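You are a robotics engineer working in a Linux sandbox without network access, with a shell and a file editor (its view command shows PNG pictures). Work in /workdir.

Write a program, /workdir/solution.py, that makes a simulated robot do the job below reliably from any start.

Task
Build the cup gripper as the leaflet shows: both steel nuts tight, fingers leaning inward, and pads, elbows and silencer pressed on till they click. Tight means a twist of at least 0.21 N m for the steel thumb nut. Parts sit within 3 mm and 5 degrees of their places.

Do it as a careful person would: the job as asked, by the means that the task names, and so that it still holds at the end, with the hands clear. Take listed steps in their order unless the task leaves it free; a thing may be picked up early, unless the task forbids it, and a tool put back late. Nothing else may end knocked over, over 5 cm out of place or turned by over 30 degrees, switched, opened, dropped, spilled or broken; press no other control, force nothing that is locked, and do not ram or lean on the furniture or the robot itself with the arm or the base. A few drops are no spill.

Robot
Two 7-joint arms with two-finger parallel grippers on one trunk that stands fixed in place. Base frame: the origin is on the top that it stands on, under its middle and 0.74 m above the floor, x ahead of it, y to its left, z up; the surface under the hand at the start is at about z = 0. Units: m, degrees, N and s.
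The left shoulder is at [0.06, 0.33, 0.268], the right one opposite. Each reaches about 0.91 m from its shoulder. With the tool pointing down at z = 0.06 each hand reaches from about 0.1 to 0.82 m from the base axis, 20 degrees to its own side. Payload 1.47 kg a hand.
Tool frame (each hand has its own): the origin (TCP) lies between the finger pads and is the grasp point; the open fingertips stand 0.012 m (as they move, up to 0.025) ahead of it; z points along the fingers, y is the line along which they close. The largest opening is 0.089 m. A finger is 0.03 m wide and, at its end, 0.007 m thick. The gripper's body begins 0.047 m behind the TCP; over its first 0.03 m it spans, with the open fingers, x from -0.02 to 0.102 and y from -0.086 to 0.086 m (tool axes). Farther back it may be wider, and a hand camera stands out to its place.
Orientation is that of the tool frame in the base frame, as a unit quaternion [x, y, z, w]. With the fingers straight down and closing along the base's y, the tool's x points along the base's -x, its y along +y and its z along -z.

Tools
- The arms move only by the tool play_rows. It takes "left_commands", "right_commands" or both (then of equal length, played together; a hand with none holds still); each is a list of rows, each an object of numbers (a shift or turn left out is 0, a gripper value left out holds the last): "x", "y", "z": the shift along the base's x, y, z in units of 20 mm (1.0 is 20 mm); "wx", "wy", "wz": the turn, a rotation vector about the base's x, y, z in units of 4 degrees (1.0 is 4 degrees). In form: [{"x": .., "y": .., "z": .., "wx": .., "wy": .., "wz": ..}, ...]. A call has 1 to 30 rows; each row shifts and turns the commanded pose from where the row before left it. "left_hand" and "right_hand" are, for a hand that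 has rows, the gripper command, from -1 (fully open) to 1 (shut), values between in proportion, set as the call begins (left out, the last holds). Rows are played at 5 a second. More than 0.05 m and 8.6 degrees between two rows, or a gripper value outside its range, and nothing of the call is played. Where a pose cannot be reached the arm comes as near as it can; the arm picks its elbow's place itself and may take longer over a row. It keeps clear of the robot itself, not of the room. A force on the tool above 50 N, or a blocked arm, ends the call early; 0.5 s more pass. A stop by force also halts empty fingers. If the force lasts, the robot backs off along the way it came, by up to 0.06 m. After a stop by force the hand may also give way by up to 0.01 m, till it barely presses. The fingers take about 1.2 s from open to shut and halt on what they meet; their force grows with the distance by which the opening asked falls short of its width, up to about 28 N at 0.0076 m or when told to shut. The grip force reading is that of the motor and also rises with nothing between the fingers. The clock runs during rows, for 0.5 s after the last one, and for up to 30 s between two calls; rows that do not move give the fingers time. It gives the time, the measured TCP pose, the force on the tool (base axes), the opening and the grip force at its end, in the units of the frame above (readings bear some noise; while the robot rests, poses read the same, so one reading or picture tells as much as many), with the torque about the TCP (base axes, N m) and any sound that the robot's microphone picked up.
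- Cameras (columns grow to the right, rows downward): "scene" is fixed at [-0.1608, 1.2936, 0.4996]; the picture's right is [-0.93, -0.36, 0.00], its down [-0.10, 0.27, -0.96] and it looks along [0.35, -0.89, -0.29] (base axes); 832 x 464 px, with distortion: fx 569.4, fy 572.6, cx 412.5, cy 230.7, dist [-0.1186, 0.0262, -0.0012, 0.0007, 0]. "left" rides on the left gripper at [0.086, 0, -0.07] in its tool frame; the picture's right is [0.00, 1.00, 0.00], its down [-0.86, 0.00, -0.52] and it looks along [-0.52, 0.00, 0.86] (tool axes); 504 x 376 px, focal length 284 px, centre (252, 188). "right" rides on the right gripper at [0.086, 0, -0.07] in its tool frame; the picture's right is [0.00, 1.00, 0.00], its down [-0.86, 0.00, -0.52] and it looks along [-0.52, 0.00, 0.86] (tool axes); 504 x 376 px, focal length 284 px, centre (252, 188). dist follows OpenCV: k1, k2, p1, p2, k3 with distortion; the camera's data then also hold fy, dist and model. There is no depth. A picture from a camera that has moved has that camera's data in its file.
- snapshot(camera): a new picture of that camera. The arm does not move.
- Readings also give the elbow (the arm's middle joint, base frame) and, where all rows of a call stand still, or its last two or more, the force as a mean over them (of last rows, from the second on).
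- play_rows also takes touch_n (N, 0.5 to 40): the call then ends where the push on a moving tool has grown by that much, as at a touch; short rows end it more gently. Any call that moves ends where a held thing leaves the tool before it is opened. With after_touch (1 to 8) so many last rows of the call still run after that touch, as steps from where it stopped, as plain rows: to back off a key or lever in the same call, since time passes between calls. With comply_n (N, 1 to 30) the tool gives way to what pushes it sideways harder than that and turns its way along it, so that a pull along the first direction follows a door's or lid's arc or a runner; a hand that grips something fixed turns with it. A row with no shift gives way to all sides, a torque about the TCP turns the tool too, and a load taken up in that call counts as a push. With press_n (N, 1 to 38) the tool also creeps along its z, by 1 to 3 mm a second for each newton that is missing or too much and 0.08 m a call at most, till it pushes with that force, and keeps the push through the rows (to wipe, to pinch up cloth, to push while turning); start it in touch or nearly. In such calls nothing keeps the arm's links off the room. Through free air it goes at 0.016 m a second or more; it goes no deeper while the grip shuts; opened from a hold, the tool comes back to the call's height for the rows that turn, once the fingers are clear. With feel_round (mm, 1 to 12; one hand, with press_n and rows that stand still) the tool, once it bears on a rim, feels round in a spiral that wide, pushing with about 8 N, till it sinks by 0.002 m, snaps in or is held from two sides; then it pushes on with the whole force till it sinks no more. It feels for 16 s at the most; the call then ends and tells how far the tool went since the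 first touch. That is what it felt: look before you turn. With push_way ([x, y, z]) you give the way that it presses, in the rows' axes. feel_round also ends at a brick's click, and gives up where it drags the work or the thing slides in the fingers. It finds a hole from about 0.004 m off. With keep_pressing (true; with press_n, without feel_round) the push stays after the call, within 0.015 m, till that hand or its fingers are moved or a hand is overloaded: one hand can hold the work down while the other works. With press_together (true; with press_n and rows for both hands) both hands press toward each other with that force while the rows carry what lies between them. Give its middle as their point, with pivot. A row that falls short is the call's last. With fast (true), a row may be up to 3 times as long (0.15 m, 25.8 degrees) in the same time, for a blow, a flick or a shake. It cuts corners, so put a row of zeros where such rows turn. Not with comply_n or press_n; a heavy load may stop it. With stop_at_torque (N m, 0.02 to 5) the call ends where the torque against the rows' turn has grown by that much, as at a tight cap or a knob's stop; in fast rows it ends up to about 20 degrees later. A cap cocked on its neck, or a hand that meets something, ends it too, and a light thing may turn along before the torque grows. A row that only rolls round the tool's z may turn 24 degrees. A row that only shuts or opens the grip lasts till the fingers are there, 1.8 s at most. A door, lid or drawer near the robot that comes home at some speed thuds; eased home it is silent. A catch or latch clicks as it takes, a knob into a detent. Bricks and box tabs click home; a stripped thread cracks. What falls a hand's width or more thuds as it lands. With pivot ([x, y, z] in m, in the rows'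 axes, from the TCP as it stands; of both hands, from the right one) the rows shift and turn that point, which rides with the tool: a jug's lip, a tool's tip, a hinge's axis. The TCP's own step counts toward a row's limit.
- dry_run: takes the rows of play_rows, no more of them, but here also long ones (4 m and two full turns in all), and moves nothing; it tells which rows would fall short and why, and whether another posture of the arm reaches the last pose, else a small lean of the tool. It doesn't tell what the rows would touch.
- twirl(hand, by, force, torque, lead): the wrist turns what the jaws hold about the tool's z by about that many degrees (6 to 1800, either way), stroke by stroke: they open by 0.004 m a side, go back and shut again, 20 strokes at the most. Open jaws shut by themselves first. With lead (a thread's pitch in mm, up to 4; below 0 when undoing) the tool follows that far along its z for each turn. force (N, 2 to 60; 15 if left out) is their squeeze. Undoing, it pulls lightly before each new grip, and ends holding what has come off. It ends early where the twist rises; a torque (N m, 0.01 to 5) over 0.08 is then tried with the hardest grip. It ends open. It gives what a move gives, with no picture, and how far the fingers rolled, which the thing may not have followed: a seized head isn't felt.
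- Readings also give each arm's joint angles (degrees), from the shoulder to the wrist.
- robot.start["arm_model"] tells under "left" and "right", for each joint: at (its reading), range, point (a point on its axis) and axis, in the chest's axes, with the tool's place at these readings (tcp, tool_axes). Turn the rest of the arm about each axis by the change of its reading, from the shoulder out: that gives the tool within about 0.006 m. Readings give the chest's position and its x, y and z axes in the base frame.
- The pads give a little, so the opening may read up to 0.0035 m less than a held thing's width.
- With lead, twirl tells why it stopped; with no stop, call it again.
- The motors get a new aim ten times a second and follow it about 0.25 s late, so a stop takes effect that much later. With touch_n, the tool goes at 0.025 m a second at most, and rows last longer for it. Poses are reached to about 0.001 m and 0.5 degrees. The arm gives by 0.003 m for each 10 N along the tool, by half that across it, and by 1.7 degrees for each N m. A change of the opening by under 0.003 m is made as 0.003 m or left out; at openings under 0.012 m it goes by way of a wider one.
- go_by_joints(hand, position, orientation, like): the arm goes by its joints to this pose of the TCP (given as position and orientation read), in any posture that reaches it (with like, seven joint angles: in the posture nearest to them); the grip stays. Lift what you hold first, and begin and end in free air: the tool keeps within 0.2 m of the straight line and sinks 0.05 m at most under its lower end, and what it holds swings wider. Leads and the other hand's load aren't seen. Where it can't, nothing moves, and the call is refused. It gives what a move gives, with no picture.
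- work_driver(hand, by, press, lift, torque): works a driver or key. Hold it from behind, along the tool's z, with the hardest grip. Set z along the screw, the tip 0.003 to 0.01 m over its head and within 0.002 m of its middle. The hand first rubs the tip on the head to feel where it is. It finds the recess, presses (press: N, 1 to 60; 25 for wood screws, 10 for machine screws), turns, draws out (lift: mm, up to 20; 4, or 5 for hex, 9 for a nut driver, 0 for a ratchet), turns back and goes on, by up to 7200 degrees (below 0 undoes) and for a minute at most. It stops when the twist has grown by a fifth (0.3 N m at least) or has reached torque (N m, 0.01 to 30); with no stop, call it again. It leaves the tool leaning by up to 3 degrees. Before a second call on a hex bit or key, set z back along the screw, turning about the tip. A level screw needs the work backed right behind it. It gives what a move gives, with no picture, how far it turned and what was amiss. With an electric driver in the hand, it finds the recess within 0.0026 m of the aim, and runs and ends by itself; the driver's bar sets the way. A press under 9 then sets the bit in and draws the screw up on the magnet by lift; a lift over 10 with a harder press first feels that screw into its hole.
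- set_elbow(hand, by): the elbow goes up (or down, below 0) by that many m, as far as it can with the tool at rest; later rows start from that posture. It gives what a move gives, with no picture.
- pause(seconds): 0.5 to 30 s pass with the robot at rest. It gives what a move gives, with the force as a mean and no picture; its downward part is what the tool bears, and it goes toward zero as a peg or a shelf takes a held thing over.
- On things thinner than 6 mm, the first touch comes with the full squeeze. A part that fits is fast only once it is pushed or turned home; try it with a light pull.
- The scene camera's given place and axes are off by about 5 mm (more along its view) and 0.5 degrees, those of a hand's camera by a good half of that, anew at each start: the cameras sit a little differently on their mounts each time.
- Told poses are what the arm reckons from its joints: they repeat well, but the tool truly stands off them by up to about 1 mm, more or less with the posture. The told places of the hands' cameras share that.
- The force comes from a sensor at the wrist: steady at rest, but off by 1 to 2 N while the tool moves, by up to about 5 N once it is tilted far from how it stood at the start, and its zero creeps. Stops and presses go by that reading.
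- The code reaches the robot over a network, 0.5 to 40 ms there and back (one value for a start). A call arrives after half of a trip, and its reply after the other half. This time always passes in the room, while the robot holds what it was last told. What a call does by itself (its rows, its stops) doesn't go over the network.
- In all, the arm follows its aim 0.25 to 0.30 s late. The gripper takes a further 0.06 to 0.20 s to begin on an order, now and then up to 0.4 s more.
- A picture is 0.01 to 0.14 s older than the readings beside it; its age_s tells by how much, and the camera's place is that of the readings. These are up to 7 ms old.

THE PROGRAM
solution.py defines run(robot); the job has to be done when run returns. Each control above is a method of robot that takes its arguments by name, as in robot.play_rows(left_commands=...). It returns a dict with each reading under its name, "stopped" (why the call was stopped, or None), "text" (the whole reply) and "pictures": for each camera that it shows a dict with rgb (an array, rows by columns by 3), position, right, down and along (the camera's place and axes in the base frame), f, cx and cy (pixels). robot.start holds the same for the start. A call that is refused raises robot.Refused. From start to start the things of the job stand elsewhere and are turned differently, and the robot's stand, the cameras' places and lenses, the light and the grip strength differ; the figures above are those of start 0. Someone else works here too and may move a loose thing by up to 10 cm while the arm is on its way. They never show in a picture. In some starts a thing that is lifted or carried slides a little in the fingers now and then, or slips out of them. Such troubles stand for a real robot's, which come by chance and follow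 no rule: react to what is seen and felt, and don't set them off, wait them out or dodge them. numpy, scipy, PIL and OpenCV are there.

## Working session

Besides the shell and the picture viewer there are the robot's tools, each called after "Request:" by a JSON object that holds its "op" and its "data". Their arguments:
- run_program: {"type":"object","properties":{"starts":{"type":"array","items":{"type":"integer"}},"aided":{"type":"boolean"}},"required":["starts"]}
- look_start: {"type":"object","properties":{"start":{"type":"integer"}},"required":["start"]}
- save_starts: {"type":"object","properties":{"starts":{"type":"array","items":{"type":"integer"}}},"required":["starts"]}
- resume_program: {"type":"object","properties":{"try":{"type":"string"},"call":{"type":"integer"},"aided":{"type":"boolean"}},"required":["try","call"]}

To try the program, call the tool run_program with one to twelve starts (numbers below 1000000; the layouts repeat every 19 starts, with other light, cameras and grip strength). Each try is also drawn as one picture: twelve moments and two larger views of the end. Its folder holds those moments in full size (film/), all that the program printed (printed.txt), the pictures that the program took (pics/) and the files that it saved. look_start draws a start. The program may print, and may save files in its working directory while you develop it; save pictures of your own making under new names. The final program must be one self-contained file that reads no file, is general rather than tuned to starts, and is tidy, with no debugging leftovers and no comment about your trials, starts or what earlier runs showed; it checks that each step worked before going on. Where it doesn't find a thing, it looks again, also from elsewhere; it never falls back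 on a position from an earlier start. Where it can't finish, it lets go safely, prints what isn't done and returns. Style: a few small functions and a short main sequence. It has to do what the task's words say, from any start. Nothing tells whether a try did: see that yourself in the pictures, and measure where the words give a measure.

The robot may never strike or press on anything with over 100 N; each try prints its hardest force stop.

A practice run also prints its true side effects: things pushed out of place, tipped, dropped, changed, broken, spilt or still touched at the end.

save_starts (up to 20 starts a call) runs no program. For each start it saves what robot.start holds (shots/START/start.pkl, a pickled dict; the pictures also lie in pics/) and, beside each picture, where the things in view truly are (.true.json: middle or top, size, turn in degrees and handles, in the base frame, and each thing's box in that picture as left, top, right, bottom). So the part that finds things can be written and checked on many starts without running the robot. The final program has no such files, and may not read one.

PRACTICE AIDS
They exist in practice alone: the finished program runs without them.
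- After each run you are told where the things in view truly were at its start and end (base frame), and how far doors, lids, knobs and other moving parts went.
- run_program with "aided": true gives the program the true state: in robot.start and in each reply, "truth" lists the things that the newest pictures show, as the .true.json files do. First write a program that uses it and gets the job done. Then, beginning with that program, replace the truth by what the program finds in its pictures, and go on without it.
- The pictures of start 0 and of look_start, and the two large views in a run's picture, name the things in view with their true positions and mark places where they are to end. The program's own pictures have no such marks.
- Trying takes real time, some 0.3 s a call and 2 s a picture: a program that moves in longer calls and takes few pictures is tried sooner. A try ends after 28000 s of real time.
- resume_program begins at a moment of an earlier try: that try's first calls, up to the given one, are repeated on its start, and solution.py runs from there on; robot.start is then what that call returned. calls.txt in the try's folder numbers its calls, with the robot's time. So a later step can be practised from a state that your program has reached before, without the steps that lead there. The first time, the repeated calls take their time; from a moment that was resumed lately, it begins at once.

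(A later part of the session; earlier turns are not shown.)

View /workdir/m1.png

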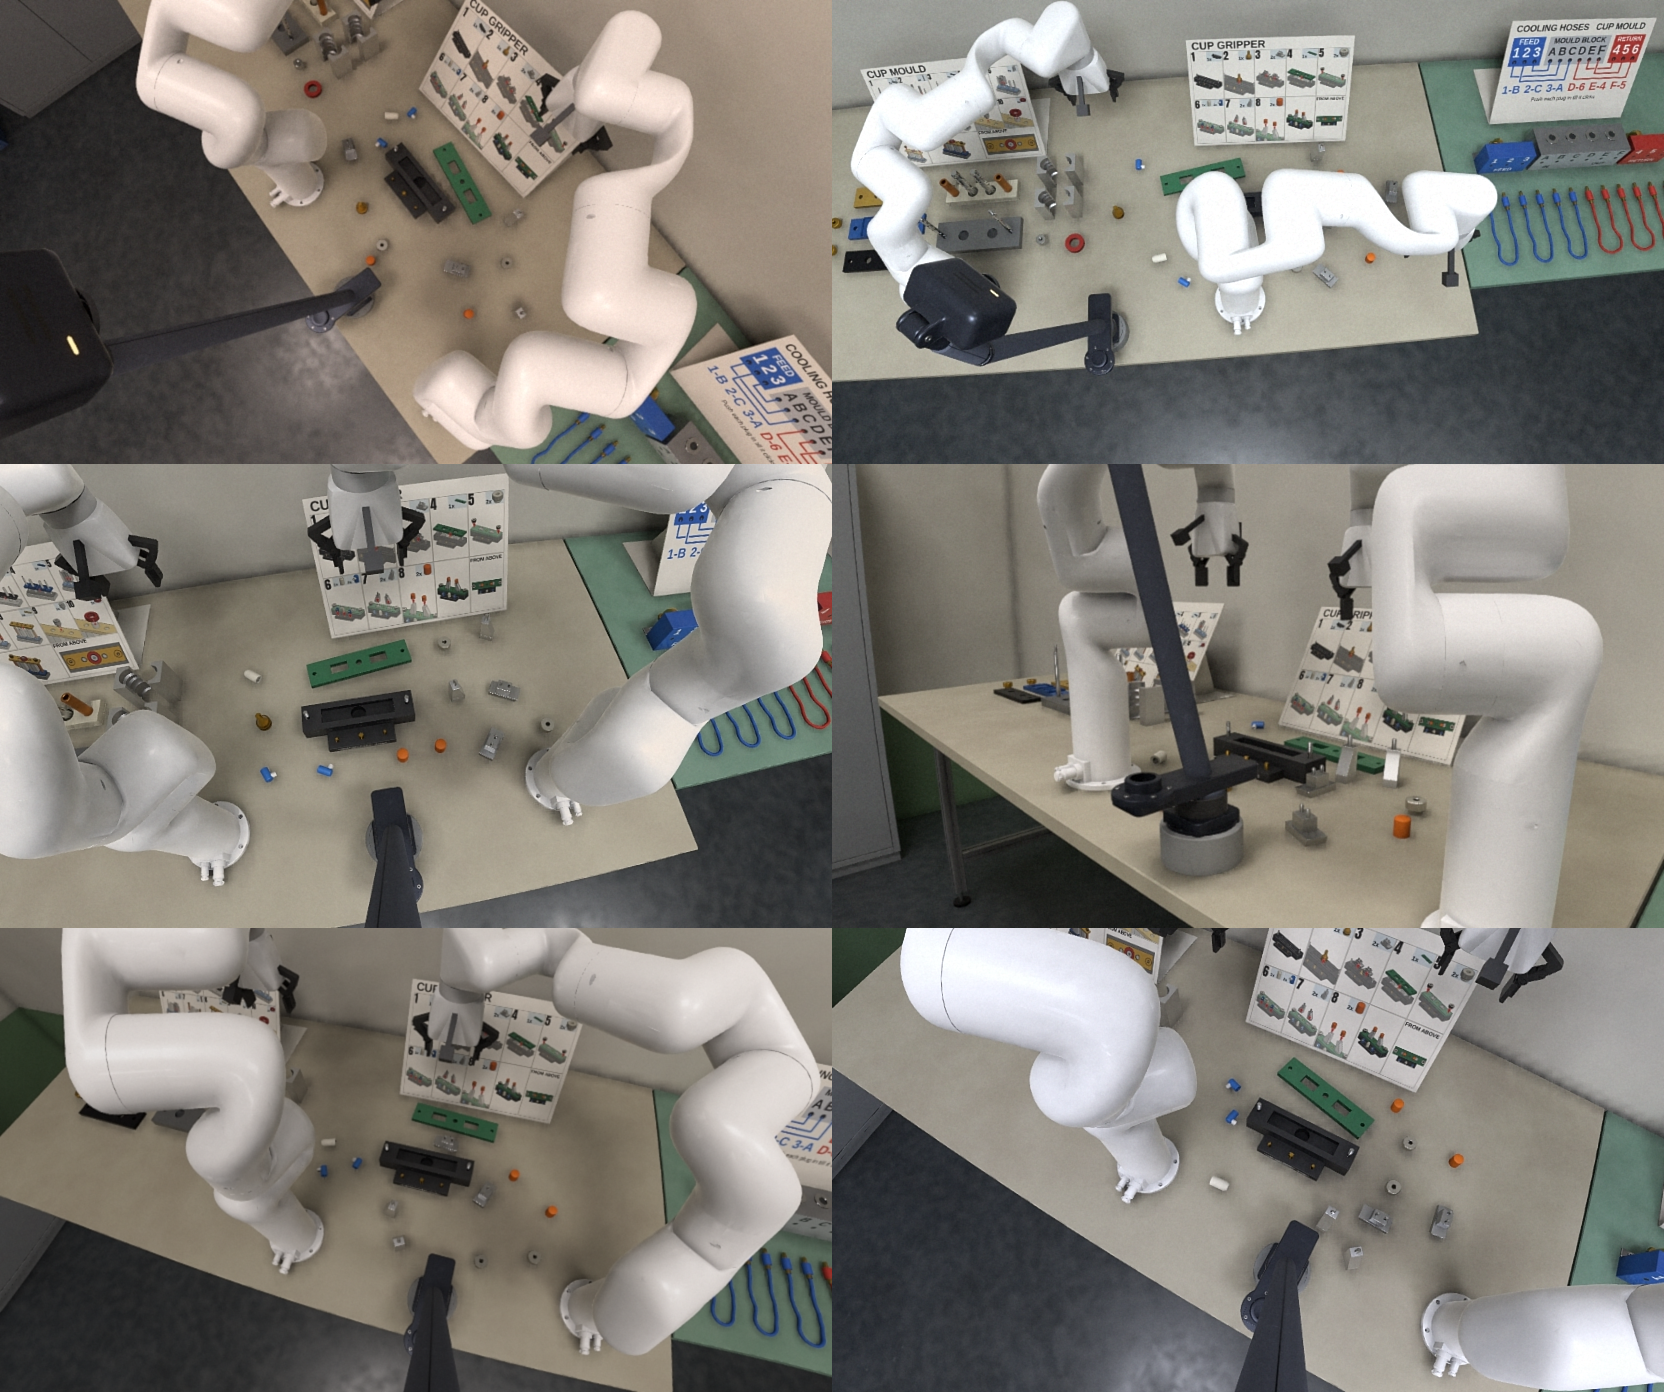

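```bash
mkdir -p /workdir/dev; cd /workdir; cat > dev/xlib.py <<'E'
import numpy as np, pickle, cv2
from scipy.spatial.transform import Rotation as Rot
DOWN = np.array([[-1.,0,0],[0,1,0],[0,0,-1]])
def rz(a): return Rot.from_euler('z',a,degrees=True).as_matrix()
def ry(a): return Rot.from_euler('y',a,degrees=True).as_matrix()
def rx(a): return Rot.from_euler('x',a,degrees=True).as_matrix()
CAM=np.array([0.086,0,-0.07])
class Arm:
    def __init__(s,robot,name):
        s.r=robot; s.n=name; s.last=robot.start; s.sync(); s.log=[]
    def sync(s):
        s.p=np.array(s.last[s.n+'_position']); s.R=Rot.from_quat(s.last[s.n+'_orientation']).as_matrix()
    def rows(s,p,R,step,ang):
        d=np.asarray(p)-s.p; w=Rot.from_matrix(R@s.R.T).as_rotvec(degrees=True)
        n=max(1,int(np.ceil(max(np.linalg.norm(d)/step,np.linalg.norm(w)/ang))))
        row=dict(zip(['x','y','z','wx','wy','wz'],[float(v) for v in list(d/n/0.02)+list(w/n/4)]))
        return [row]*n
    def move(s,p,R=None,step=0.03,ang=7,grip=None,tail=0,**kw):
        R=s.R if R is None else R
        rows=s.rows(p,R,step,ang)+[{}]*tail
        for i in range(0,len(rows),30):
            a={s.n+'_commands':rows[i:i+30]}
            if grip is not None: a[s.n+'_hand']=grip
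            s.last=s.r.play_rows(**a,**kw)
            if s.last['stopped']:
                print('STOP',s.last['stopped']); s.sync(); return s.last
        s.sync()
        e=np.linalg.norm(s.p-p)
        if e>0.002: print('short',s.n,np.round(p,3),s.p,s.last['text'][:300])
        return s.last
    def snap(s,name):
        r=s.r.snapshot(camera=s.n)
        pic=r['pictures'][s.n]
        pickle.dump(dict(pic=pic,truth=r.get('truth'),p=s.p,R=s.R),open(name+'.pkl','wb'))
        return r
E
cat > dev/e1.py <<'E'
def run(robot):
    A=Arm(robot,'right'); L=Arm(robot,'left')
    print(robot.start.get('truth'))
    r=A.move(A.p+[0,0,0.05]); print(r['text']); print(r.keys(), r['pictures'].keys())
    L.move([0.3,0.55,0.35])
    R=ry(-32)@DOWN
    n=np.array([np.cos(np.radians(27)),0,-np.sin(np.radians(27))]); u=np.array([np.sin(np.radians(27)),0,np.cos(np.radians(27))])
    foot=np.array([0.497,0.116,0.0])
    A.move(foot+u*0.15-n*0.3-R@CAM,R); r=A.snap('all'); print(r['text'])
    k=0
    for h in (0.215,0.10):
        for y in ((-0.14,-0.05,0.05,0.14) if h>0.2 else (0.14,0.05,-0.05,-0.14)):
            A.move(foot+u*h+[0,y,0]-n*0.16-R@CAM,R); A.snap(f'leaf{k}'); k+=1
    A.move([0.3,0.1,0.25],DOWN)
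    for i,(x,y,z) in enumerate([(0.3,0.185,0.2),(0.3,0.185,0.12),(0.3,0.12,0.1),(0.3,0.24,0.1)]):
        A.move([x,y,z],DOWN); A.snap(f'h{i}')
E
cat dev/xlib.py dev/e1.py > solution.py
```

```text
(no output)
```

Request:
{"op": "run_program", "data": {"starts": [0], "aided": true}}

```text
start 0: the program ran to its end; ended at 24 s after 29 calls; force stops 0; side effects: none; picture: runs/002_start0/film.png
truly, at the start (base frame, m): wedge piston middle [0.397, 0.438, 0.024], turned -155.0 degrees; cup finger middle [0.395, -0.035, 0.038], turned 47.0 degrees; sliding jaw middle [0.445, -0.237, 0.021], turned 122.0 degrees; cup finger middle [0.15, 0.24, 0.038], turned 120.0 degrees; guide cover middle [0.391, 0.18, 0.006], turned 91.0 degrees; finger pad middle [0.45, -0.155, 0.013], turned -9.0 degrees; finger pad middle [0.07, -0.155, 0.013], turned 40.0 degrees; steel thumb nut middle [0.286, -0.097, 0.011], turned 131.0 degrees; air elbow middle [0.194, 0.233, 0.007], turned 171.0 degrees; steel thumb nut middle [0.354, -0.102, 0.011], turned -20.0 degrees; air elbow middle [0.483, 0.407, 0.007], turned -142.0 degrees; air silencer middle [0.308, 0.433, 0.01], turned -114.0 degrees; cavity half middle [0.437, 0.586, 0.044], turned -90.0 degrees; gripper leaflet middle [0.592, 0.116, 0.133], turned -89.0 degrees; cavity half middle [0.342, 0.586, 0.044], turned -90.0 degrees; cavity half middle [0.437, 0.662, 0.044], turned 90.0 degrees
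truly, at the end (base frame, m): wedge piston middle [0.397, 0.438, 0.024], turned -155.0 degrees; cup finger middle [0.395, -0.035, 0.038], turned 47.0 degrees; sliding jaw middle [0.445, -0.237, 0.021], turned 122.0 degrees; cup finger middle [0.15, 0.24, 0.038], turned 120.0 degrees; guide cover middle [0.391, 0.18, 0.006], turned 91.0 degrees; finger pad middle [0.07, -0.155, 0.013], turned 40.0 degrees; steel thumb nut middle [0.286, -0.097, 0.011], turned 131.0 degrees; air elbow middle [0.194, 0.233, 0.007], turned 171.0 degrees; steel thumb nut middle [0.354, -0.102, 0.011], turned -20.0 degrees; air elbow middle [0.483, 0.407, 0.007], turned -142.0 degrees; air silencer middle [0.308, 0.433, 0.01], turned -114.0 degrees; gripper housing middle [0.288, 0.185, 0.032], turned -90.0 degrees; gripper leaflet middle [0.592, 0.116, 0.133], turned -89.0 degrees; cavity half middle [0.342, 0.586, 0.044], turned -90.0 degrees; cavity half middle [0.342, 0.662, 0.044], turned 90.0 degrees; cavity half middle [0.437, 0.586, 0.044], turned -90.0 degrees
steel thumb nut', 'centre': [0.286, -0.097, 0.011], 'size': [0.03, 0.03, 0.021], 'yaw': 131.0, 'tilt': 0, 'foot_top_z': [0.0, 0.021]}, {'name': 'air elbow', 'centre': [0.194, 0.233, 0.007], 'size': [0.016, 0.024, 0.028], 'yaw': 171.0, 'tilt': 91, 'foot_top_z': [-0.003, 0.017]}, {'name': 'steel thumb nut', 'centre': [0.354, -0.102, 0.011], 'size': [0.03, 0.03, 0.021], 'yaw': -20.0, 'tilt': 0, 'foot_top_z': [0.0, 0.021]}, {'name': 'air elbow', 'centre': [0.483, 0.407, 0.007], 'size': [0.016, 0.024, 0.028], 'yaw': -142.0, 'tilt': 91, 'foot_top_z': [-0.003, 0.017]}, {'name': 'air silencer', 'centre': [0.308, 0.433, 0.01], 'size': [0.02, 0.02, 0.036], 'yaw': -114.0, 'tilt': 90, 'foot_top_z': [0.0, 0.02]}, {'name': 'cavity half',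 'centre': [0.437, 0.586, 0.044], 'size': [0.027, 0.052, 0.088], 'yaw': -90.0, 'tilt': 0, 'foot_top_z': [0.0, 0.088]}, {'name': 'gripper leaflet', 'centre': [0.592, 0.116, 0.133], 'size': [0.42, 0.193, 0.265], 'yaw': -89.0, 'tilt': 0, 'foot_top_z': [0.0, 0.265]}, {'name': 'cavity half', 'centre': [0.342, 0.586, 0.044], 'size': [0.027, 0.052, 0.088], 'yaw': -90.0, 'tilt': 0, 'foot_top_z': [0.0, 0.088]}, {'name': 'cavity half', 'centre': [0.437, 0.662, 0.044], 'size': [0.027, 0.052, 0.088], 'yaw': 90.0, 'tilt': 0, 'foot_top_z': [0.0, 0.088]}]
time_s: 1.0
left_position: [0.4292, 0.5058, 0.2831]
left_orientation: [0.0, 1.0, 0.0, 0.0]
left_wrist_force: [0.0, 0.0, -0.1]
left_moment: [0.0, 0.0, 0.0]
left_opening: 0.0888
left_grip_force: 0.0
left_joint angles: [-45.5, -14.1, 18.1, 121.8, 4.5, 71.7, 150.6]
left_elbow: [0.0558, 0.3019, 0.5639]
right_position: [0.5071, -0.0241, 0.3359]
right_orientation: [0.0, 1.0, 0.0, 0.0]
right_wrist_force: [0.2, 0.3, -0.4]
right_moment: [-0.05, 0.03, -0.01]
right_opening: 0.0888
right_grip_force: 0.1
right_joint angles: [8.9, 14.7, 30.5, 82.9, -7.4, 84.3, -140.7]
right_elbow: [0.173, -0.2849, 0.5401]
right joints allow a turn about the tool's z of: [320.0, -40.0]
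chest position: [0.0001, 0.0, 0.268]
chest axes: [[1.0, 0.0, 0.0], [0.0, 1.0, 0.0], [0.0, 0.0, 1.0]]
dict_keys(['stopped', 'text', 'time_s', 'left_position', 'left_orientation', 'left_wrist_force', 'left_moment', 'left_opening', 'left_grip_force', 'left_joint angles', 'left_elbow', 'right_position', 'right_orientation', 'right_wrist_force', 'right_moment', 'right_opening', 'right_grip_force', 'right_joint angles', 'right_elbow', "right joints allow a turn about the tool's z of", 'chest position', 'chest axes', 'truth', 'pictures']) dict_keys([])
taken
```

```bash
cd /workdir; ls runs/002_start0 runs/002_start0/*/ | head -80; cat runs/002_start0/calls.txt | head; python3 - <<'E'
import pickle,cv2,numpy as np
def ld(n): return pickle.load(open(f'runs/002_start0/{n}.pkl','rb'))['pic']['rgb'][::-1,::-1,::-1]
cv2.imwrite('m1.png',cv2.resize(ld('all'),None,fx=2.5,fy=2.5,interpolation=cv2.INTER_CUBIC))
E
```

```text
runs/002_start0:
all.pkl
calls.txt
film
film.png
h0.pkl
h1.pkl
h2.pkl
h3.pkl
leaf0.pkl
leaf1.pkl
leaf2.pkl
leaf3.pkl
leaf4.pkl
leaf5.pkl
leaf6.pkl
leaf7.pkl
pics
printed.txt
solution.py

runs/002_start0/film/:
00_0s.png
01_0s.png
02_7s.png
03_7s.png
04_12s.png
05_12s.png
06_19s.png
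07_19s.png
08_24s.png
09_24s.png
10_24s.png
11_24s.png

runs/002_start0/pics/:
000_left.json
000_left.png
000_right.json
000_right.png
000_scene.json
000_scene.png
004_right.json
004_right.png
007_right.json
007_right.png
009_right.json
009_right.png
011_right.json
011_right.png
013_right.json
013_right.png
016_right.json
016_right.png
018_right.json
018_right.png
020_right.json
020_right.png
022_right.json
022_right.png
026_right.json
026_right.png
028_right.json
028_right.png
030_right.json
030_right.png
033_right.json
033_right.png
1 1.0 s play_rows
2 2.8 s play_rows
3 4.8 s play_rows
4 4.8 s snapshot
5 6.8 s play_rows
6 6.8 s snapshot
7 8.2 s play_rows
8 8.2 s snapshot
9 9.5 s play_rows
10 9.5 s snapshot
```

View /workdir/m1.png

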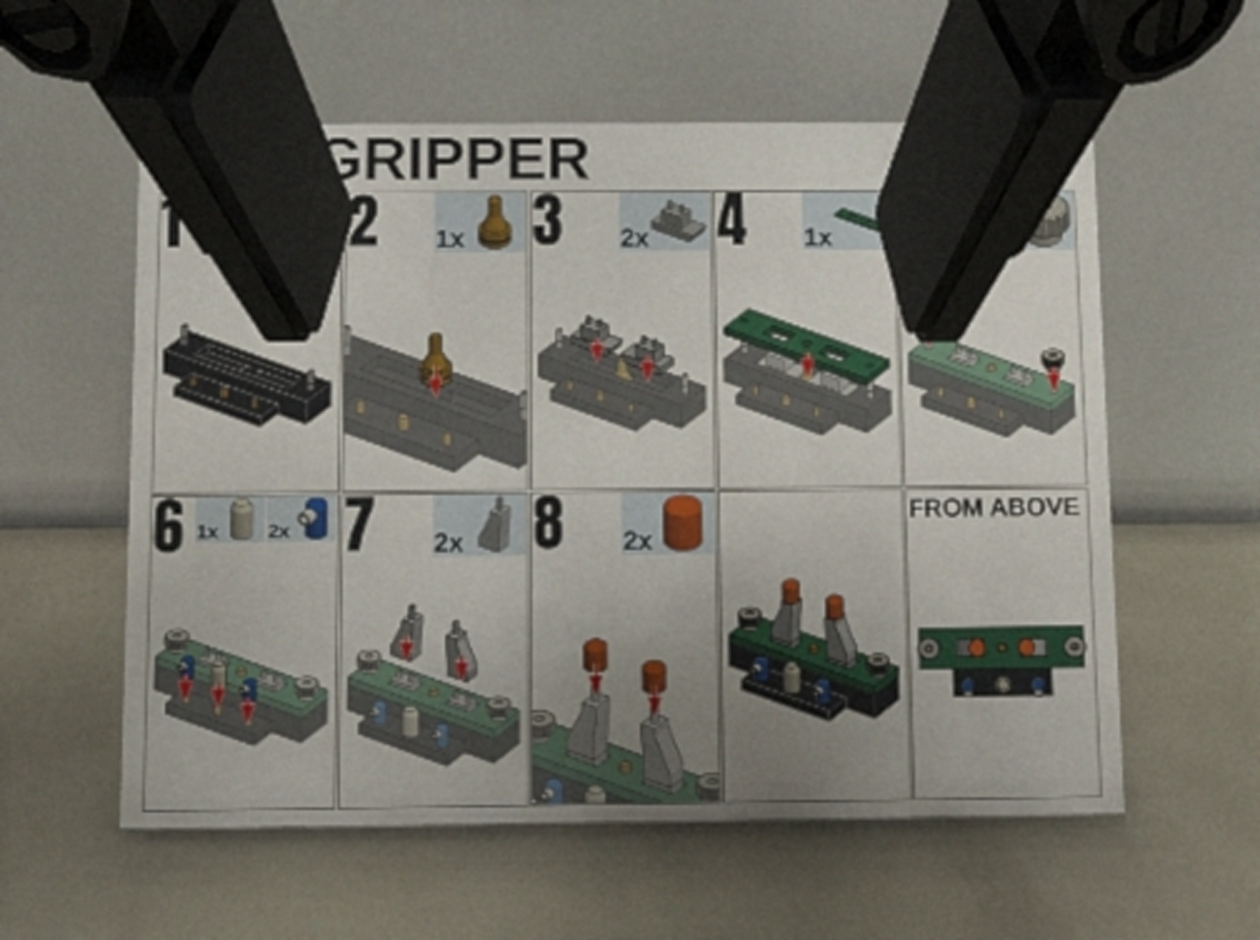

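```bash
cd /workdir; python3 - <<'E'
import pickle,cv2,numpy as np
def ld(n): return pickle.load(open(f'runs/002_start0/{n}.pkl','rb'))['pic']['rgb'][::-1,::-1,::-1]
def up(a,f=3): 
    a=cv2.resize(a,None,fx=f,fy=f,interpolation=cv2.INTER_CUBIC); return np.clip(a*1.4,0,255).astype('uint8')
cv2.imwrite('m1.png',np.vstack([up(ld('leaf1')[130:330]),up(ld('leaf2')[130:330])]))
cv2.imwrite('m2.png',np.vstack([up(ld('leaf7')[130:330]),up(ld('leaf4')[130:330])]))
E
```

```text
(no output)
```

View /workdir/m1.png

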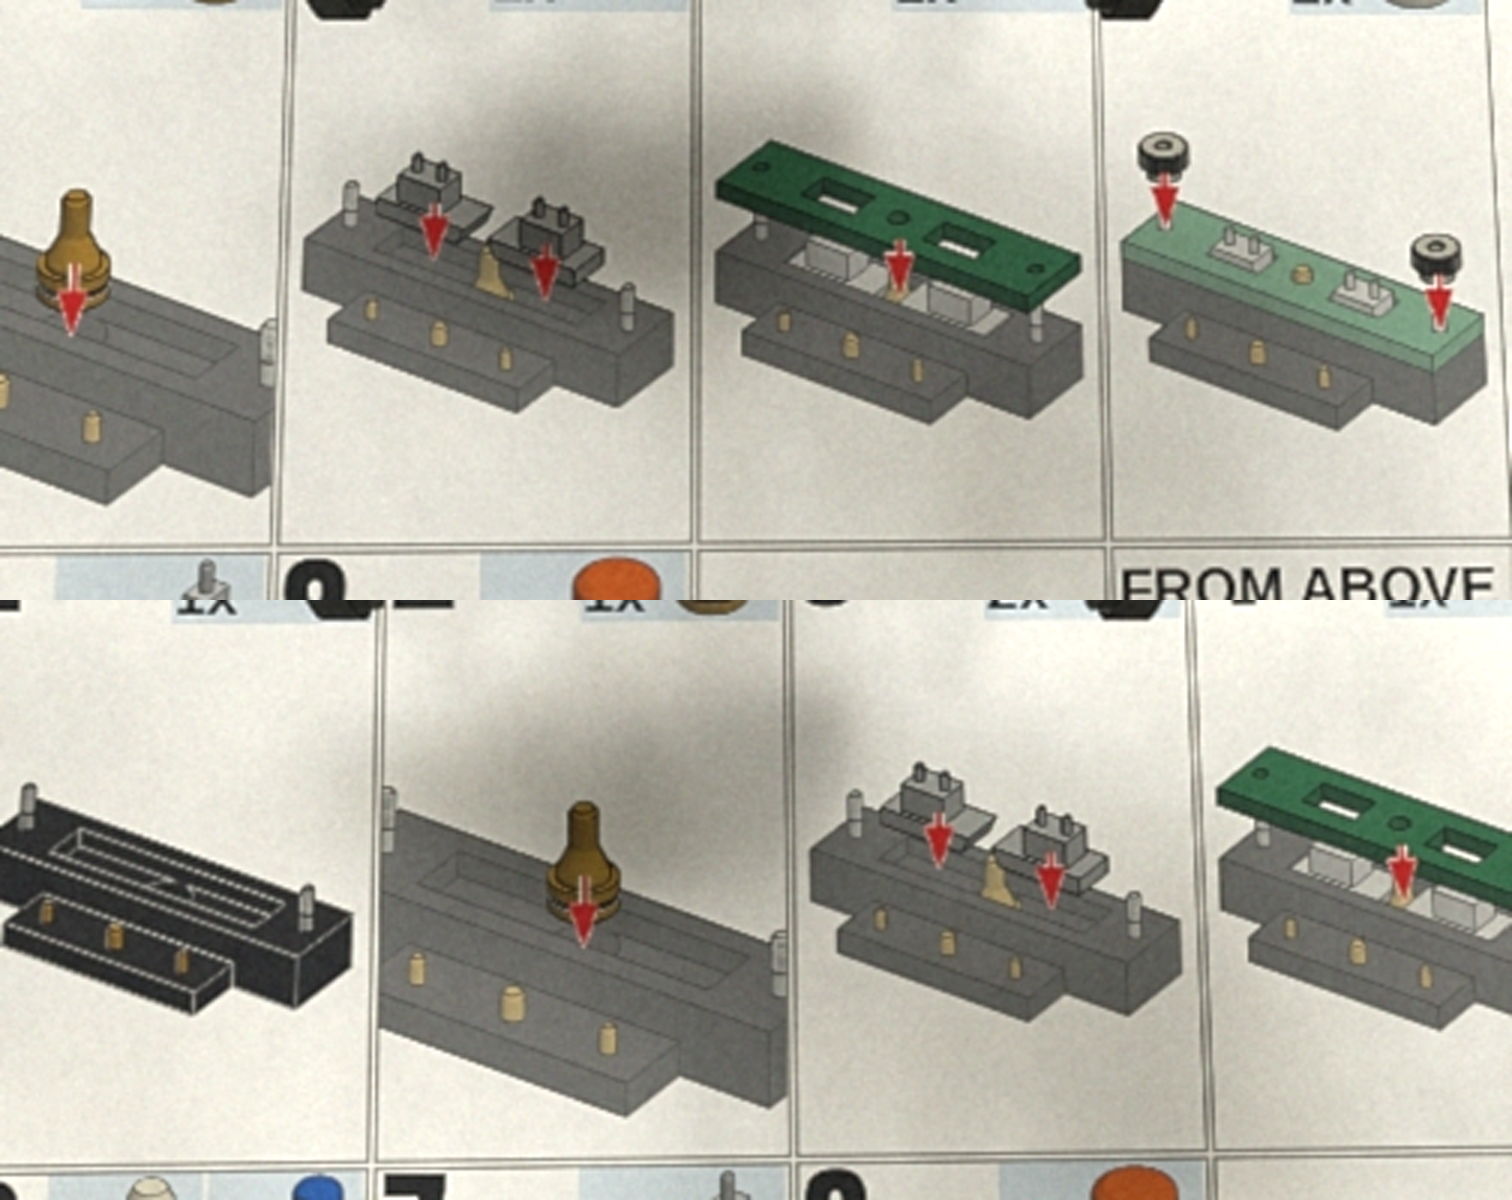

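View /workdir/m2.png

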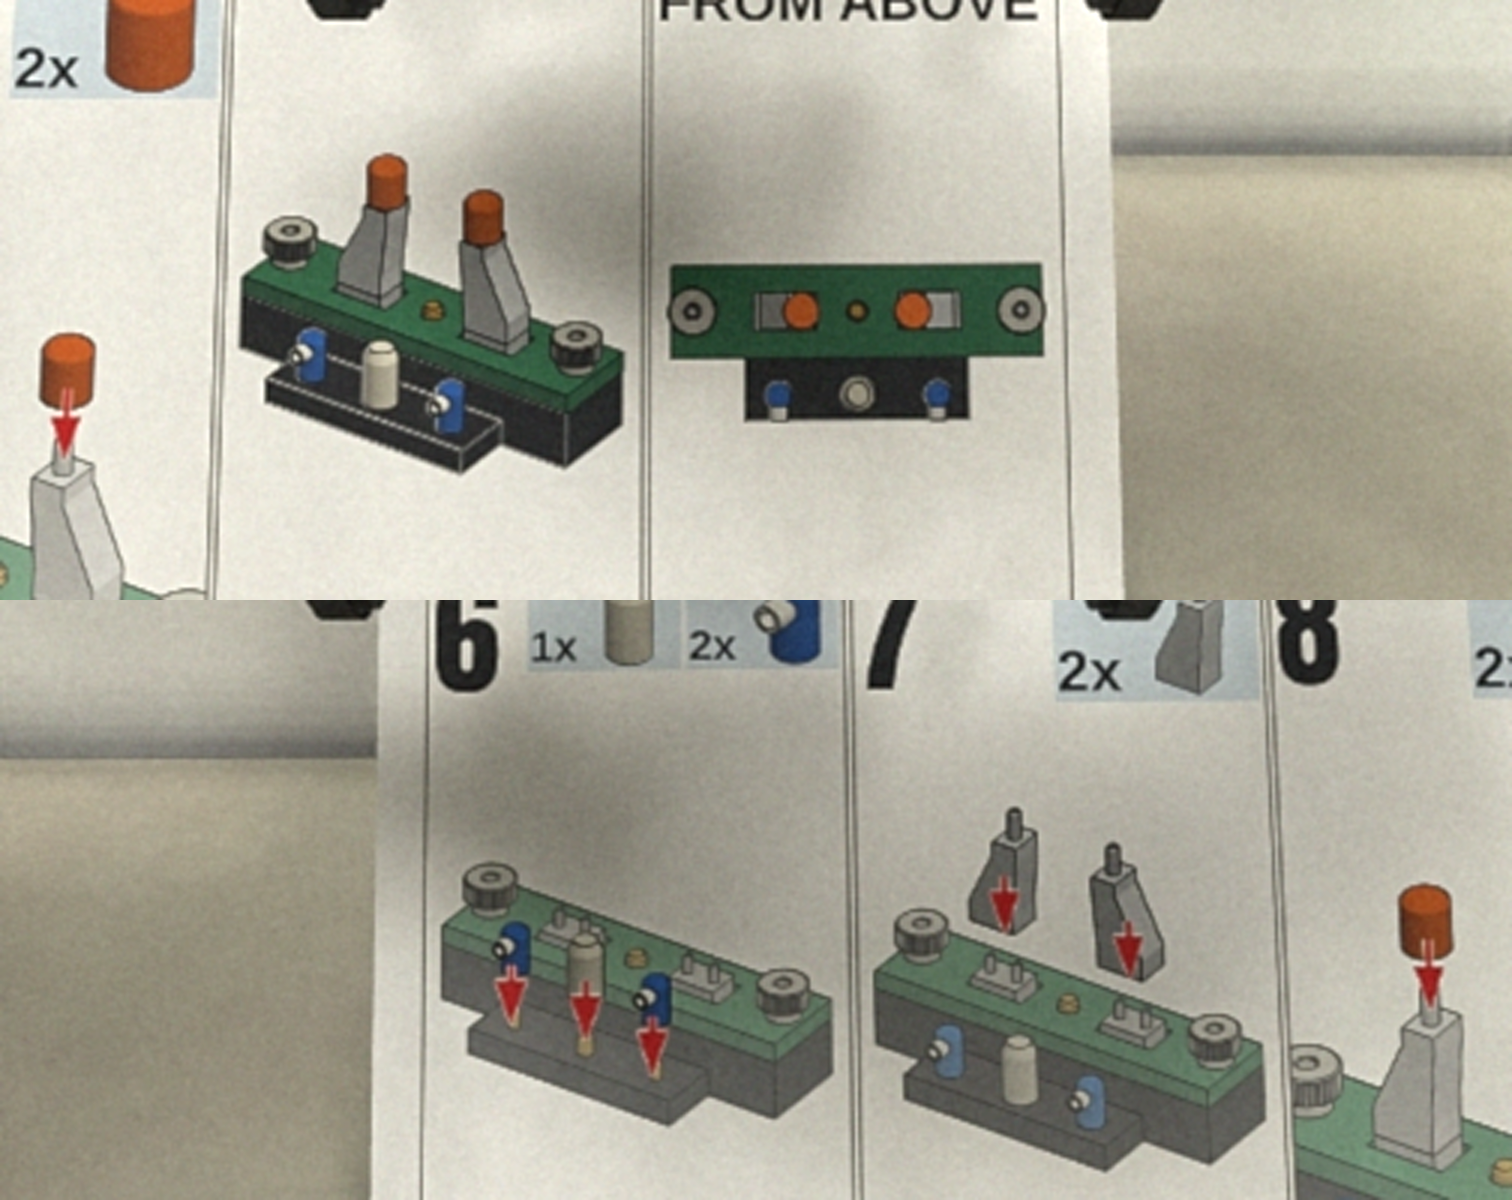

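```bash
cd /workdir; python3 - <<'E'
import pickle,cv2,numpy as np
def ld(n): return pickle.load(open(f'runs/002_start0/{n}.pkl','rb'))['pic']['rgb'][::-1,::-1,::-1]
def up(a,f=1.6): 
    a=cv2.resize(a,None,fx=f,fy=f,interpolation=cv2.INTER_CUBIC); return (255*(a/255.)**0.6).astype('uint8')
cv2.imwrite('m1.png',np.vstack([np.hstack([up(ld('h0')),up(ld('h1'))]),np.hstack([up(ld('h2')),up(ld('h3'))])]))
print(pickle.load(open(f'runs/002_start0/h1.pkl','rb'))['truth'])
E
```

```text
[{'name': 'wedge piston', 'centre': [0.397, 0.438, 0.024], 'size': [0.03, 0.03, 0.048], 'yaw': -155.0, 'tilt': 0, 'foot_top_z': [0.0, 0.048]}, {'name': 'cup finger', 'centre': [0.395, -0.035, 0.038], 'size': [0.033, 0.022, 0.076], 'yaw': 47.0, 'tilt': 0, 'foot_top_z': [0.0, 0.076]}, {'name': 'sliding jaw', 'centre': [0.445, -0.237, 0.021], 'size': [0.063, 0.03, 0.041], 'yaw': 122.0, 'tilt': 0, 'foot_top_z': [0.0, 0.041]}, {'name': 'cup finger', 'centre': [0.15, 0.24, 0.038], 'size': [0.033, 0.022, 0.076], 'yaw': 120.0, 'tilt': 0, 'foot_top_z': [0.0, 0.076]}, {'name': 'guide cover', 'centre': [0.391, 0.18, 0.006], 'size': [0.226, 0.056, 0.012], 'yaw': 91.0, 'tilt': 0, 'foot_top_z': [0.0, 0.012]}, {'name': 'finger pad', 'centre': [0.45, -0.155, 0.013], 'size': [0.022, 0.022, 0.026], 'yaw': -9.0, 'tilt': 0, 'foot_top_z': [0.0, 0.026]}, {'name': 'finger pad', 'centre': [0.07, -0.155, 0.013], 'size': [0.022, 0.022, 0.026], 'yaw': 40.0, 'tilt': 0, 'foot_top_z': [0.0, 0.026]}, {'name': 'steel thumb nut', 'centre': [0.286, -0.097, 0.011], 'size': [0.03, 0.03, 0.021], 'yaw': 131.0, 'tilt': 0, 'foot_top_z': [0.0, 0.021]}, {'name': 'air elbow', 'centre': [0.194, 0.233, 0.007], 'size': [0.016, 0.024, 0.028], 'yaw': 171.0, 'tilt': 91, 'foot_top_z': [-0.003, 0.017]}, {'name': 'steel thumb nut', 'centre': [0.354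, -0.102, 0.011], 'size': [0.03, 0.03, 0.021], 'yaw': -20.0, 'tilt': 0, 'foot_top_z': [0.0, 0.021]}, {'name': 'air elbow', 'centre': [0.483, 0.407, 0.007], 'size': [0.016, 0.024, 0.028], 'yaw': -142.0, 'tilt': 91, 'foot_top_z': [-0.003, 0.017]}, {'name': 'air silencer', 'centre': [0.308, 0.433, 0.01], 'size': [0.02, 0.02, 0.036], 'yaw': -114.0, 'tilt': 90, 'foot_top_z': [0.0, 0.02]}, {'name': 'gripper housing', 'centre': [0.288, 0.185, 0.032], 'size': [0.226, 0.094, 0.064], 'yaw': -90.0, 'tilt': 0, 'foot_top_z': [0.0, 0.064]}, {'name': 'gripper leaflet', 'centre': [0.592, 0.116, 0.133], 'size': [0.42, 0.193, 0.265], 'yaw': -89.0, 'tilt': 0, 'foot_top_z': [0.0, 0.265]}, {'name': 'cavity half', 'centre': [0.342, 0.586, 0.044], 'size': [0.027, 0.052, 0.088], 'yaw': -90.0, 'tilt': 0, 'foot_top_z': [0.0, 0.088]}, {'name': 'cavity half', 'centre': [0.342, 0.662, 0.044], 'size': [0.027, 0.052, 0.088], 'yaw': 90.0, 'tilt': 0, 'foot_top_z': [0.0, 0.088]}]
```

View /workdir/m1.png

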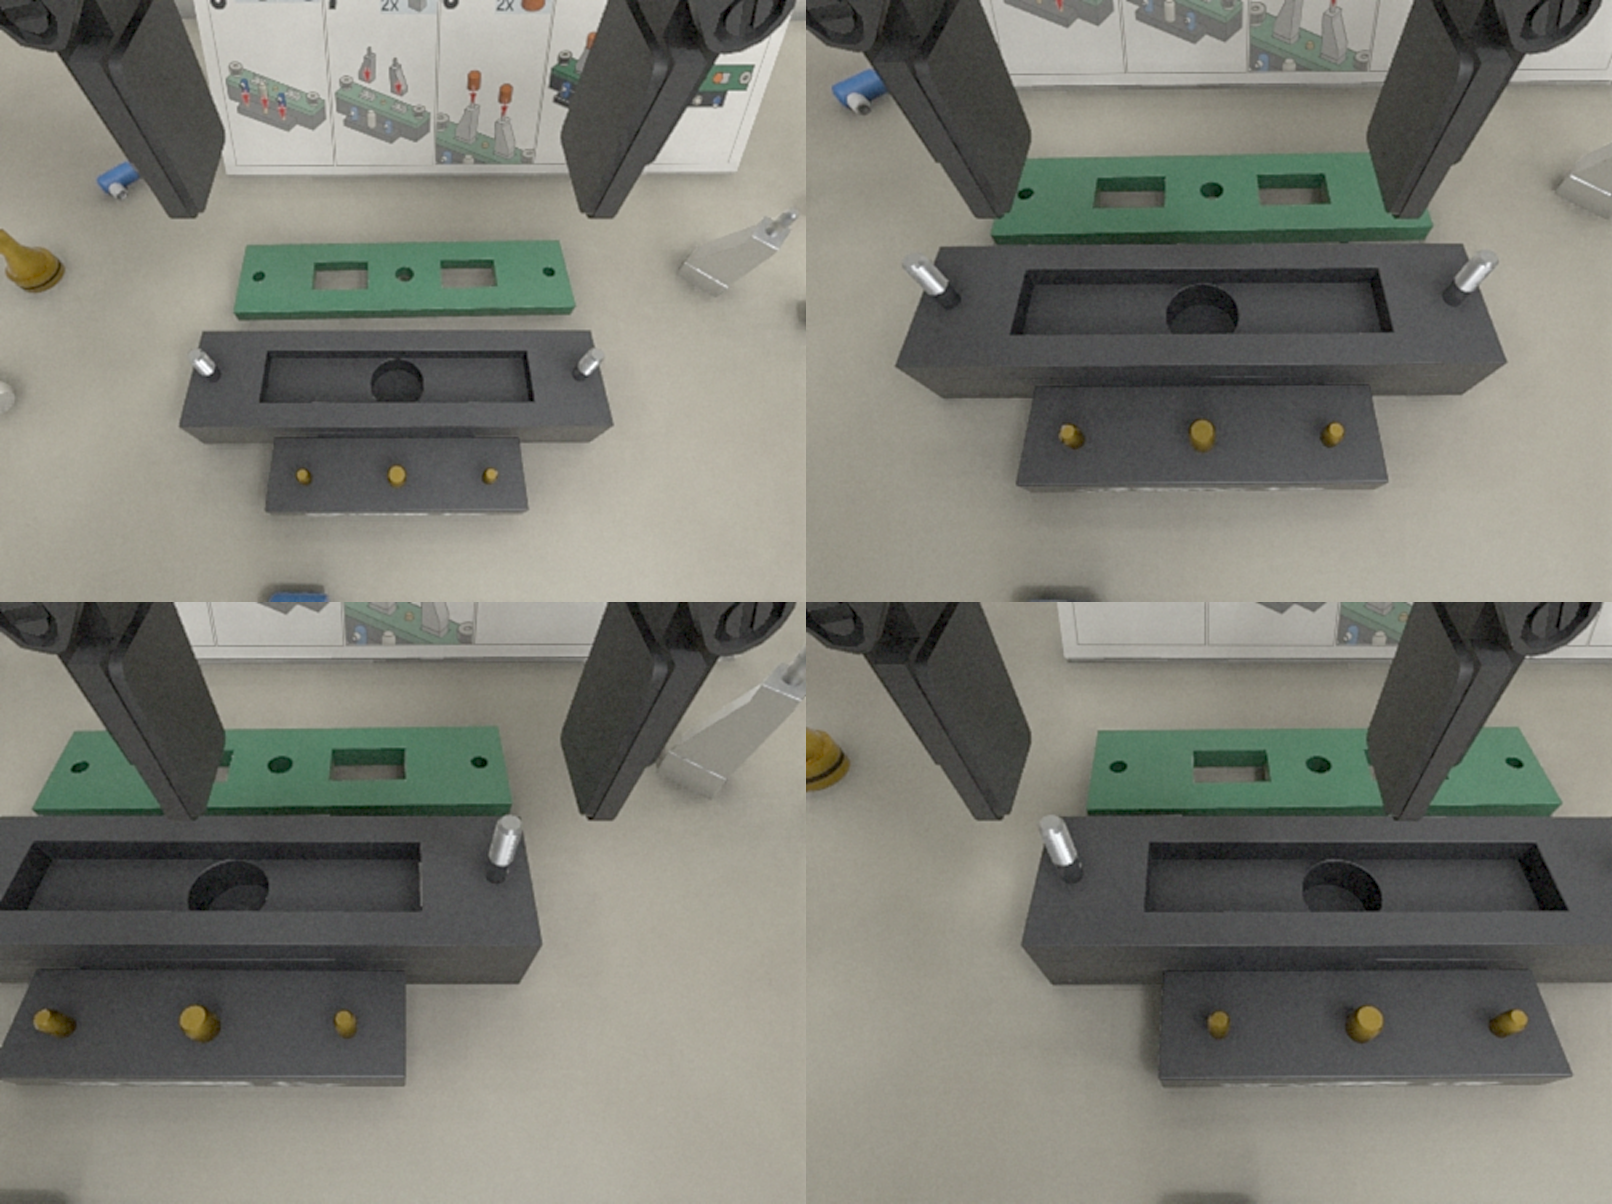

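View /workdir/runs/002_start0/film.png

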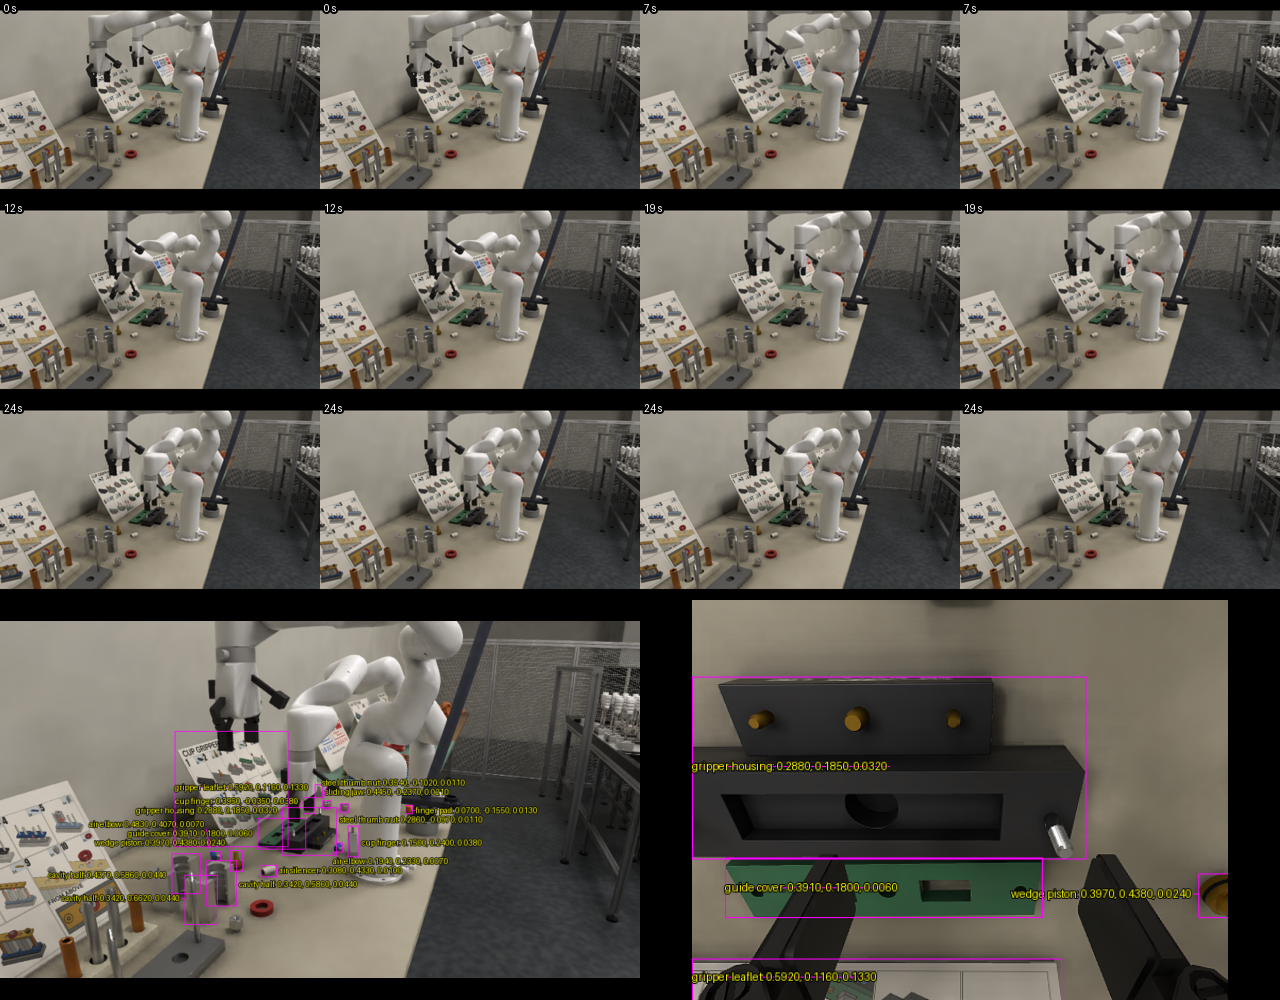

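```bash
cd /workdir; cat > dev/e2.py <<'E'
def view_pose(target,yaw,pitch,dist,v=188):
    R=rz(yaw)@ry(pitch)@DOWN
    al=np.array([-0.5184,0,0.8551]); dn=np.array([-0.8551,0,-0.5184])
    d=al+dn*(v-188)/284; d/=np.linalg.norm(d)
    return np.asarray(target)-R@(CAM+d*dist),R
def run(robot):
    arms={'left':Arm(robot,'left'),'right':Arm(robot,'right')}
    T=robot.start['truth']
    A=arms['right']
    r=robot.dry_run(right_commands=[{'z':-5},{'wz':40},{'wz':-80},{'x':-20}]); print(r)
    r=robot.dry_run(right_commands=[{'z':-5}]); print(r)
    r=robot.dry_run(right_commands=[{'x':25}]); print(r)
    want=[('cup finger',[0.272,-0.173],'right'),('sliding jaw',[0.263,-0.278],'right'),('steel thumb nut',[0.398,-0.173],'right'),('finger pad',[0.164,-0.117],'right'),
          ('air elbow',[0.155,0.113],'left'),('air silencer',[0.39,0.258],'left'),('wedge piston',[0.274,0.233],'left')]
    for name,xy,h in want:
        t=min((t for t in T if t['name']==name),key=lambda t:np.hypot(t['centre'][0]-xy[0],t['centre'][1]-xy[1]))
        A=arms[h]
        if h=='left' and arms['right'].p[1]>-0.4:
            arms['right'].move([0.35,-0.45,0.3])
        k=0
        for yaw,pitch,dist,v in [(0,31,0.17,188),(0,0,0.15,210),(-60,0,0.15,210),(60,0,0.15,210),(120,0,0.15,210),(-120,0,0.15,210),(180,0,0.15,210),(-90,-22,0.15,220),(0,-22,0.15,220),(90,-22,0.15,220)]:
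            p,R=view_pose(t['centre'],yaw,pitch,dist,v)
            if p[2]<t['foot_top_z'][1]+0.02: p,R=view_pose(t['centre'],yaw,pitch,dist+0.025,v)
            try:
                A.move([A.p[0],A.p[1],0.17])
                A.last=robot.go_by_joints(hand=h,position=[float(p[0]),float(p[1]),0.17],orientation=[float(x) for x in Rot.from_matrix(R).as_quat()]); A.sync()
                A.move(p,R)
                A.snap(name.replace(' ','_')+f'_{k}')
            except robot.Refused as e: print('refused',name,yaw,pitch,e)
            k+=1
        A.move([A.p[0],A.p[1],0.25])
E
cat dev/xlib.py dev/e2.py > solution.py
```

```text
(no output)
```

Request:
{"op": "run_program", "data": {"starts": [3], "aided": true}}

```text
start 3: the program ran to its end; ended at 391 s after 291 calls; force stops 0; side effects: none; picture: runs/003_start3/film.png
truly, at the start (base frame, m): wedge piston middle [0.274, 0.233, 0.024], turned 55.0 degrees; sliding jaw middle [0.152, -0.221, 0.021], turned 142.0 degrees; cup finger middle [0.272, -0.173, 0.038], turned -81.0 degrees; sliding jaw middle [0.263, -0.278, 0.021], turned 62.0 degrees; cup finger middle [0.411, -0.276, 0.038], turned -118.0 degrees; guide cover middle [0.384, 0.021, 0.006], turned 97.0 degrees; finger pad middle [0.164, -0.117, 0.013], turned -85.0 degrees; finger pad middle [0.157, -0.04, 0.013], turned -145.0 degrees; steel thumb nut middle [0.398, -0.173, 0.011], turned 113.0 degrees; air elbow middle [0.163, 0.226, 0.007], turned -72.0 degrees; steel thumb nut middle [0.168, -0.342, 0.011], turned -105.0 degrees; air elbow middle [0.155, 0.113, 0.007], turned -35.0 degrees; air silencer middle [0.39, 0.258, 0.01], turned 51.0 degrees; cavity half middle [0.387, 0.437, 0.044], turned -90.0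 degrees; cavity half middle [0.387, 0.512, 0.044], turned 90.0 degrees; cavity half middle [0.292, 0.437, 0.044], turned -90.0 degrees
truly, at the end (base frame, m): wedge piston middle [0.274, 0.233, 0.024], turned 55.0 degrees; sliding jaw middle [0.152, -0.221, 0.021], turned 142.0 degrees; cup finger middle [0.272, -0.173, 0.038], turned -81.0 degrees; sliding jaw middle [0.263, -0.278, 0.021], turned 62.0 degrees; cup finger middle [0.411, -0.276, 0.038], turned -118.0 degrees; guide cover middle [0.384, 0.021, 0.006], turned 97.0 degrees; finger pad middle [0.164, -0.117, 0.013], turned -85.0 degrees; finger pad middle [0.157, -0.04, 0.013], turned -145.0 degrees; steel thumb nut middle [0.398, -0.173, 0.011], turned 113.0 degrees; air elbow middle [0.163, 0.226, 0.007], turned -72.0 degrees; steel thumb nut middle [0.168, -0.342, 0.011], turned -105.0 degrees; air elbow middle [0.155, 0.113, 0.007], turned -35.0 degrees; air silencer middle [0.39, 0.258, 0.01], turned 51.0 degrees; gripper housing middle [0.238, 0.035, 0.032], turned -90.0 degrees; cavity half middle [0.292, 0.437, 0.044], turned -90.0 degrees; cavity half middle [0.387, 0.437, 0.044], turned -90.0 degrees
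aw': 113.0, 'tilt': 0, 'foot_top_z': [0.0, 0.021]}, {'name': 'air elbow', 'centre': [0.163, 0.226, 0.007], 'size': [0.016, 0.024, 0.028], 'yaw': -72.0, 'tilt': 91, 'foot_top_z': [-0.003, 0.017]}, {'name': 'steel thumb nut', 'centre': [0.168, -0.342, 0.011], 'size': [0.03, 0.03, 0.021], 'yaw': -105.0, 'tilt': 0, 'foot_top_z': [0.0, 0.021]}, {'name': 'air elbow', 'centre': [0.155, 0.113, 0.007], 'size': [0.016, 0.024, 0.028], 'yaw': -35.0, 'tilt': 91, 'foot_top_z': [-0.003, 0.017]}, {'name': 'air silencer', 'centre': [0.39, 0.258, 0.01], 'size': [0.02, 0.02, 0.036], 'yaw': 51.0, 'tilt': 90, 'foot_top_z': [0.0, 0.02]}, {'name': 'cavity half', 'centre': [0.387, 0.437, 0.044], 'size': [0.027, 0.052, 0.088], 'yaw': -90.0, 'tilt': 0, 'foot_top_z': [0.0, 0.088]}, {'name': 'cavity half', 'centre': [0.387, 0.512, 0.044], 'size': [0.027, 0.052, 0.088], 'yaw': 90.0, 'tilt': 0, 'foot_top_z': [0.0, 0.088]}, {'name': 'cavity half', 'centre': [0.292, 0.437, 0.044], 'size': [0.027, 0.052, 0.088], 'yaw': -90.0, 'tilt': 0, 'foot_top_z': [0.0, 0.088]}], 'pictures': {}}
short right [ 0.24  -0.278  0.064] [ 0.2399 -0.2779  0.1666] time_s: 95.8
left_position: [0.4516, 0.3884, 0.2778]
left_orientation: [-0.002, 1.0, 0.0, 0.001]
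left_wrist_force: [0.2, -0.1, -0.1]
left_moment: [0.02, 0.03, 0.0]
left_opening: 0.0888
left_grip_force: 0.0
left_joint angles: [-41.2, -18.3, 28.8, 124.9, 9.2, 71.3, 163.6]
left_elbow: [0.04, 0.279, 0.5
short right [ 0.164 -0.14   0.056] [ 0.1638 -0.1406  0.1616] time_s: 217.3
left_position: [0.4516, 0.3885, 0.2778]
left_orientation: [-0.002, 1.0, 0.0, 0.001]
left_wrist_force: [0.5, -0.1, 0.2]
left_moment: [0.02, 0.07, 0.0]
left_opening: 0.0888
left_grip_force: 0.1
left_joint angles: [-41.2, -18.3, 28.8, 124.9, 9.2, 71.3, 163.6]
left_elbow: [0.04, 0.279, 0.5
short left [0.155 0.136 0.05 ] [0.1546 0.1363 0.1642] time_s: 264.0
left_position: [0.1546, 0.1363, 0.1642]
left_orientation: [0.695, 0.693, -0.135, 0.135]
left_wrist_force: [0.0, -0.3, 0.8]
left_moment: [0.05, 0.03, 0.0]
left_opening: 0.0888
left_grip_force: 0.0
left_joint angles: [31.9, -85.7, 20.6, 181.0, 40.1, 73.7, 117.6]
left_elbow: [-0.195, 0.46
short left [0.229 0.233 0.08 ] [0.2287 0.2322 0.144 ] time_s: 385.0
left_position: [0.2287, 0.2322, 0.144]
left_orientation: [0.001, 0.982, 0.0, 0.19]
left_wrist_force: [0.7, -0.1, -0.4]
left_moment: [-0.01, 0.06, 0.01]
left_opening: 0.0888
left_grip_force: 0.0
left_joint angles: [101.4, -115.7, -41.2, 181.1, -65.0, 117.5, -88.8]
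left_elbow: [0.149, 0.
```

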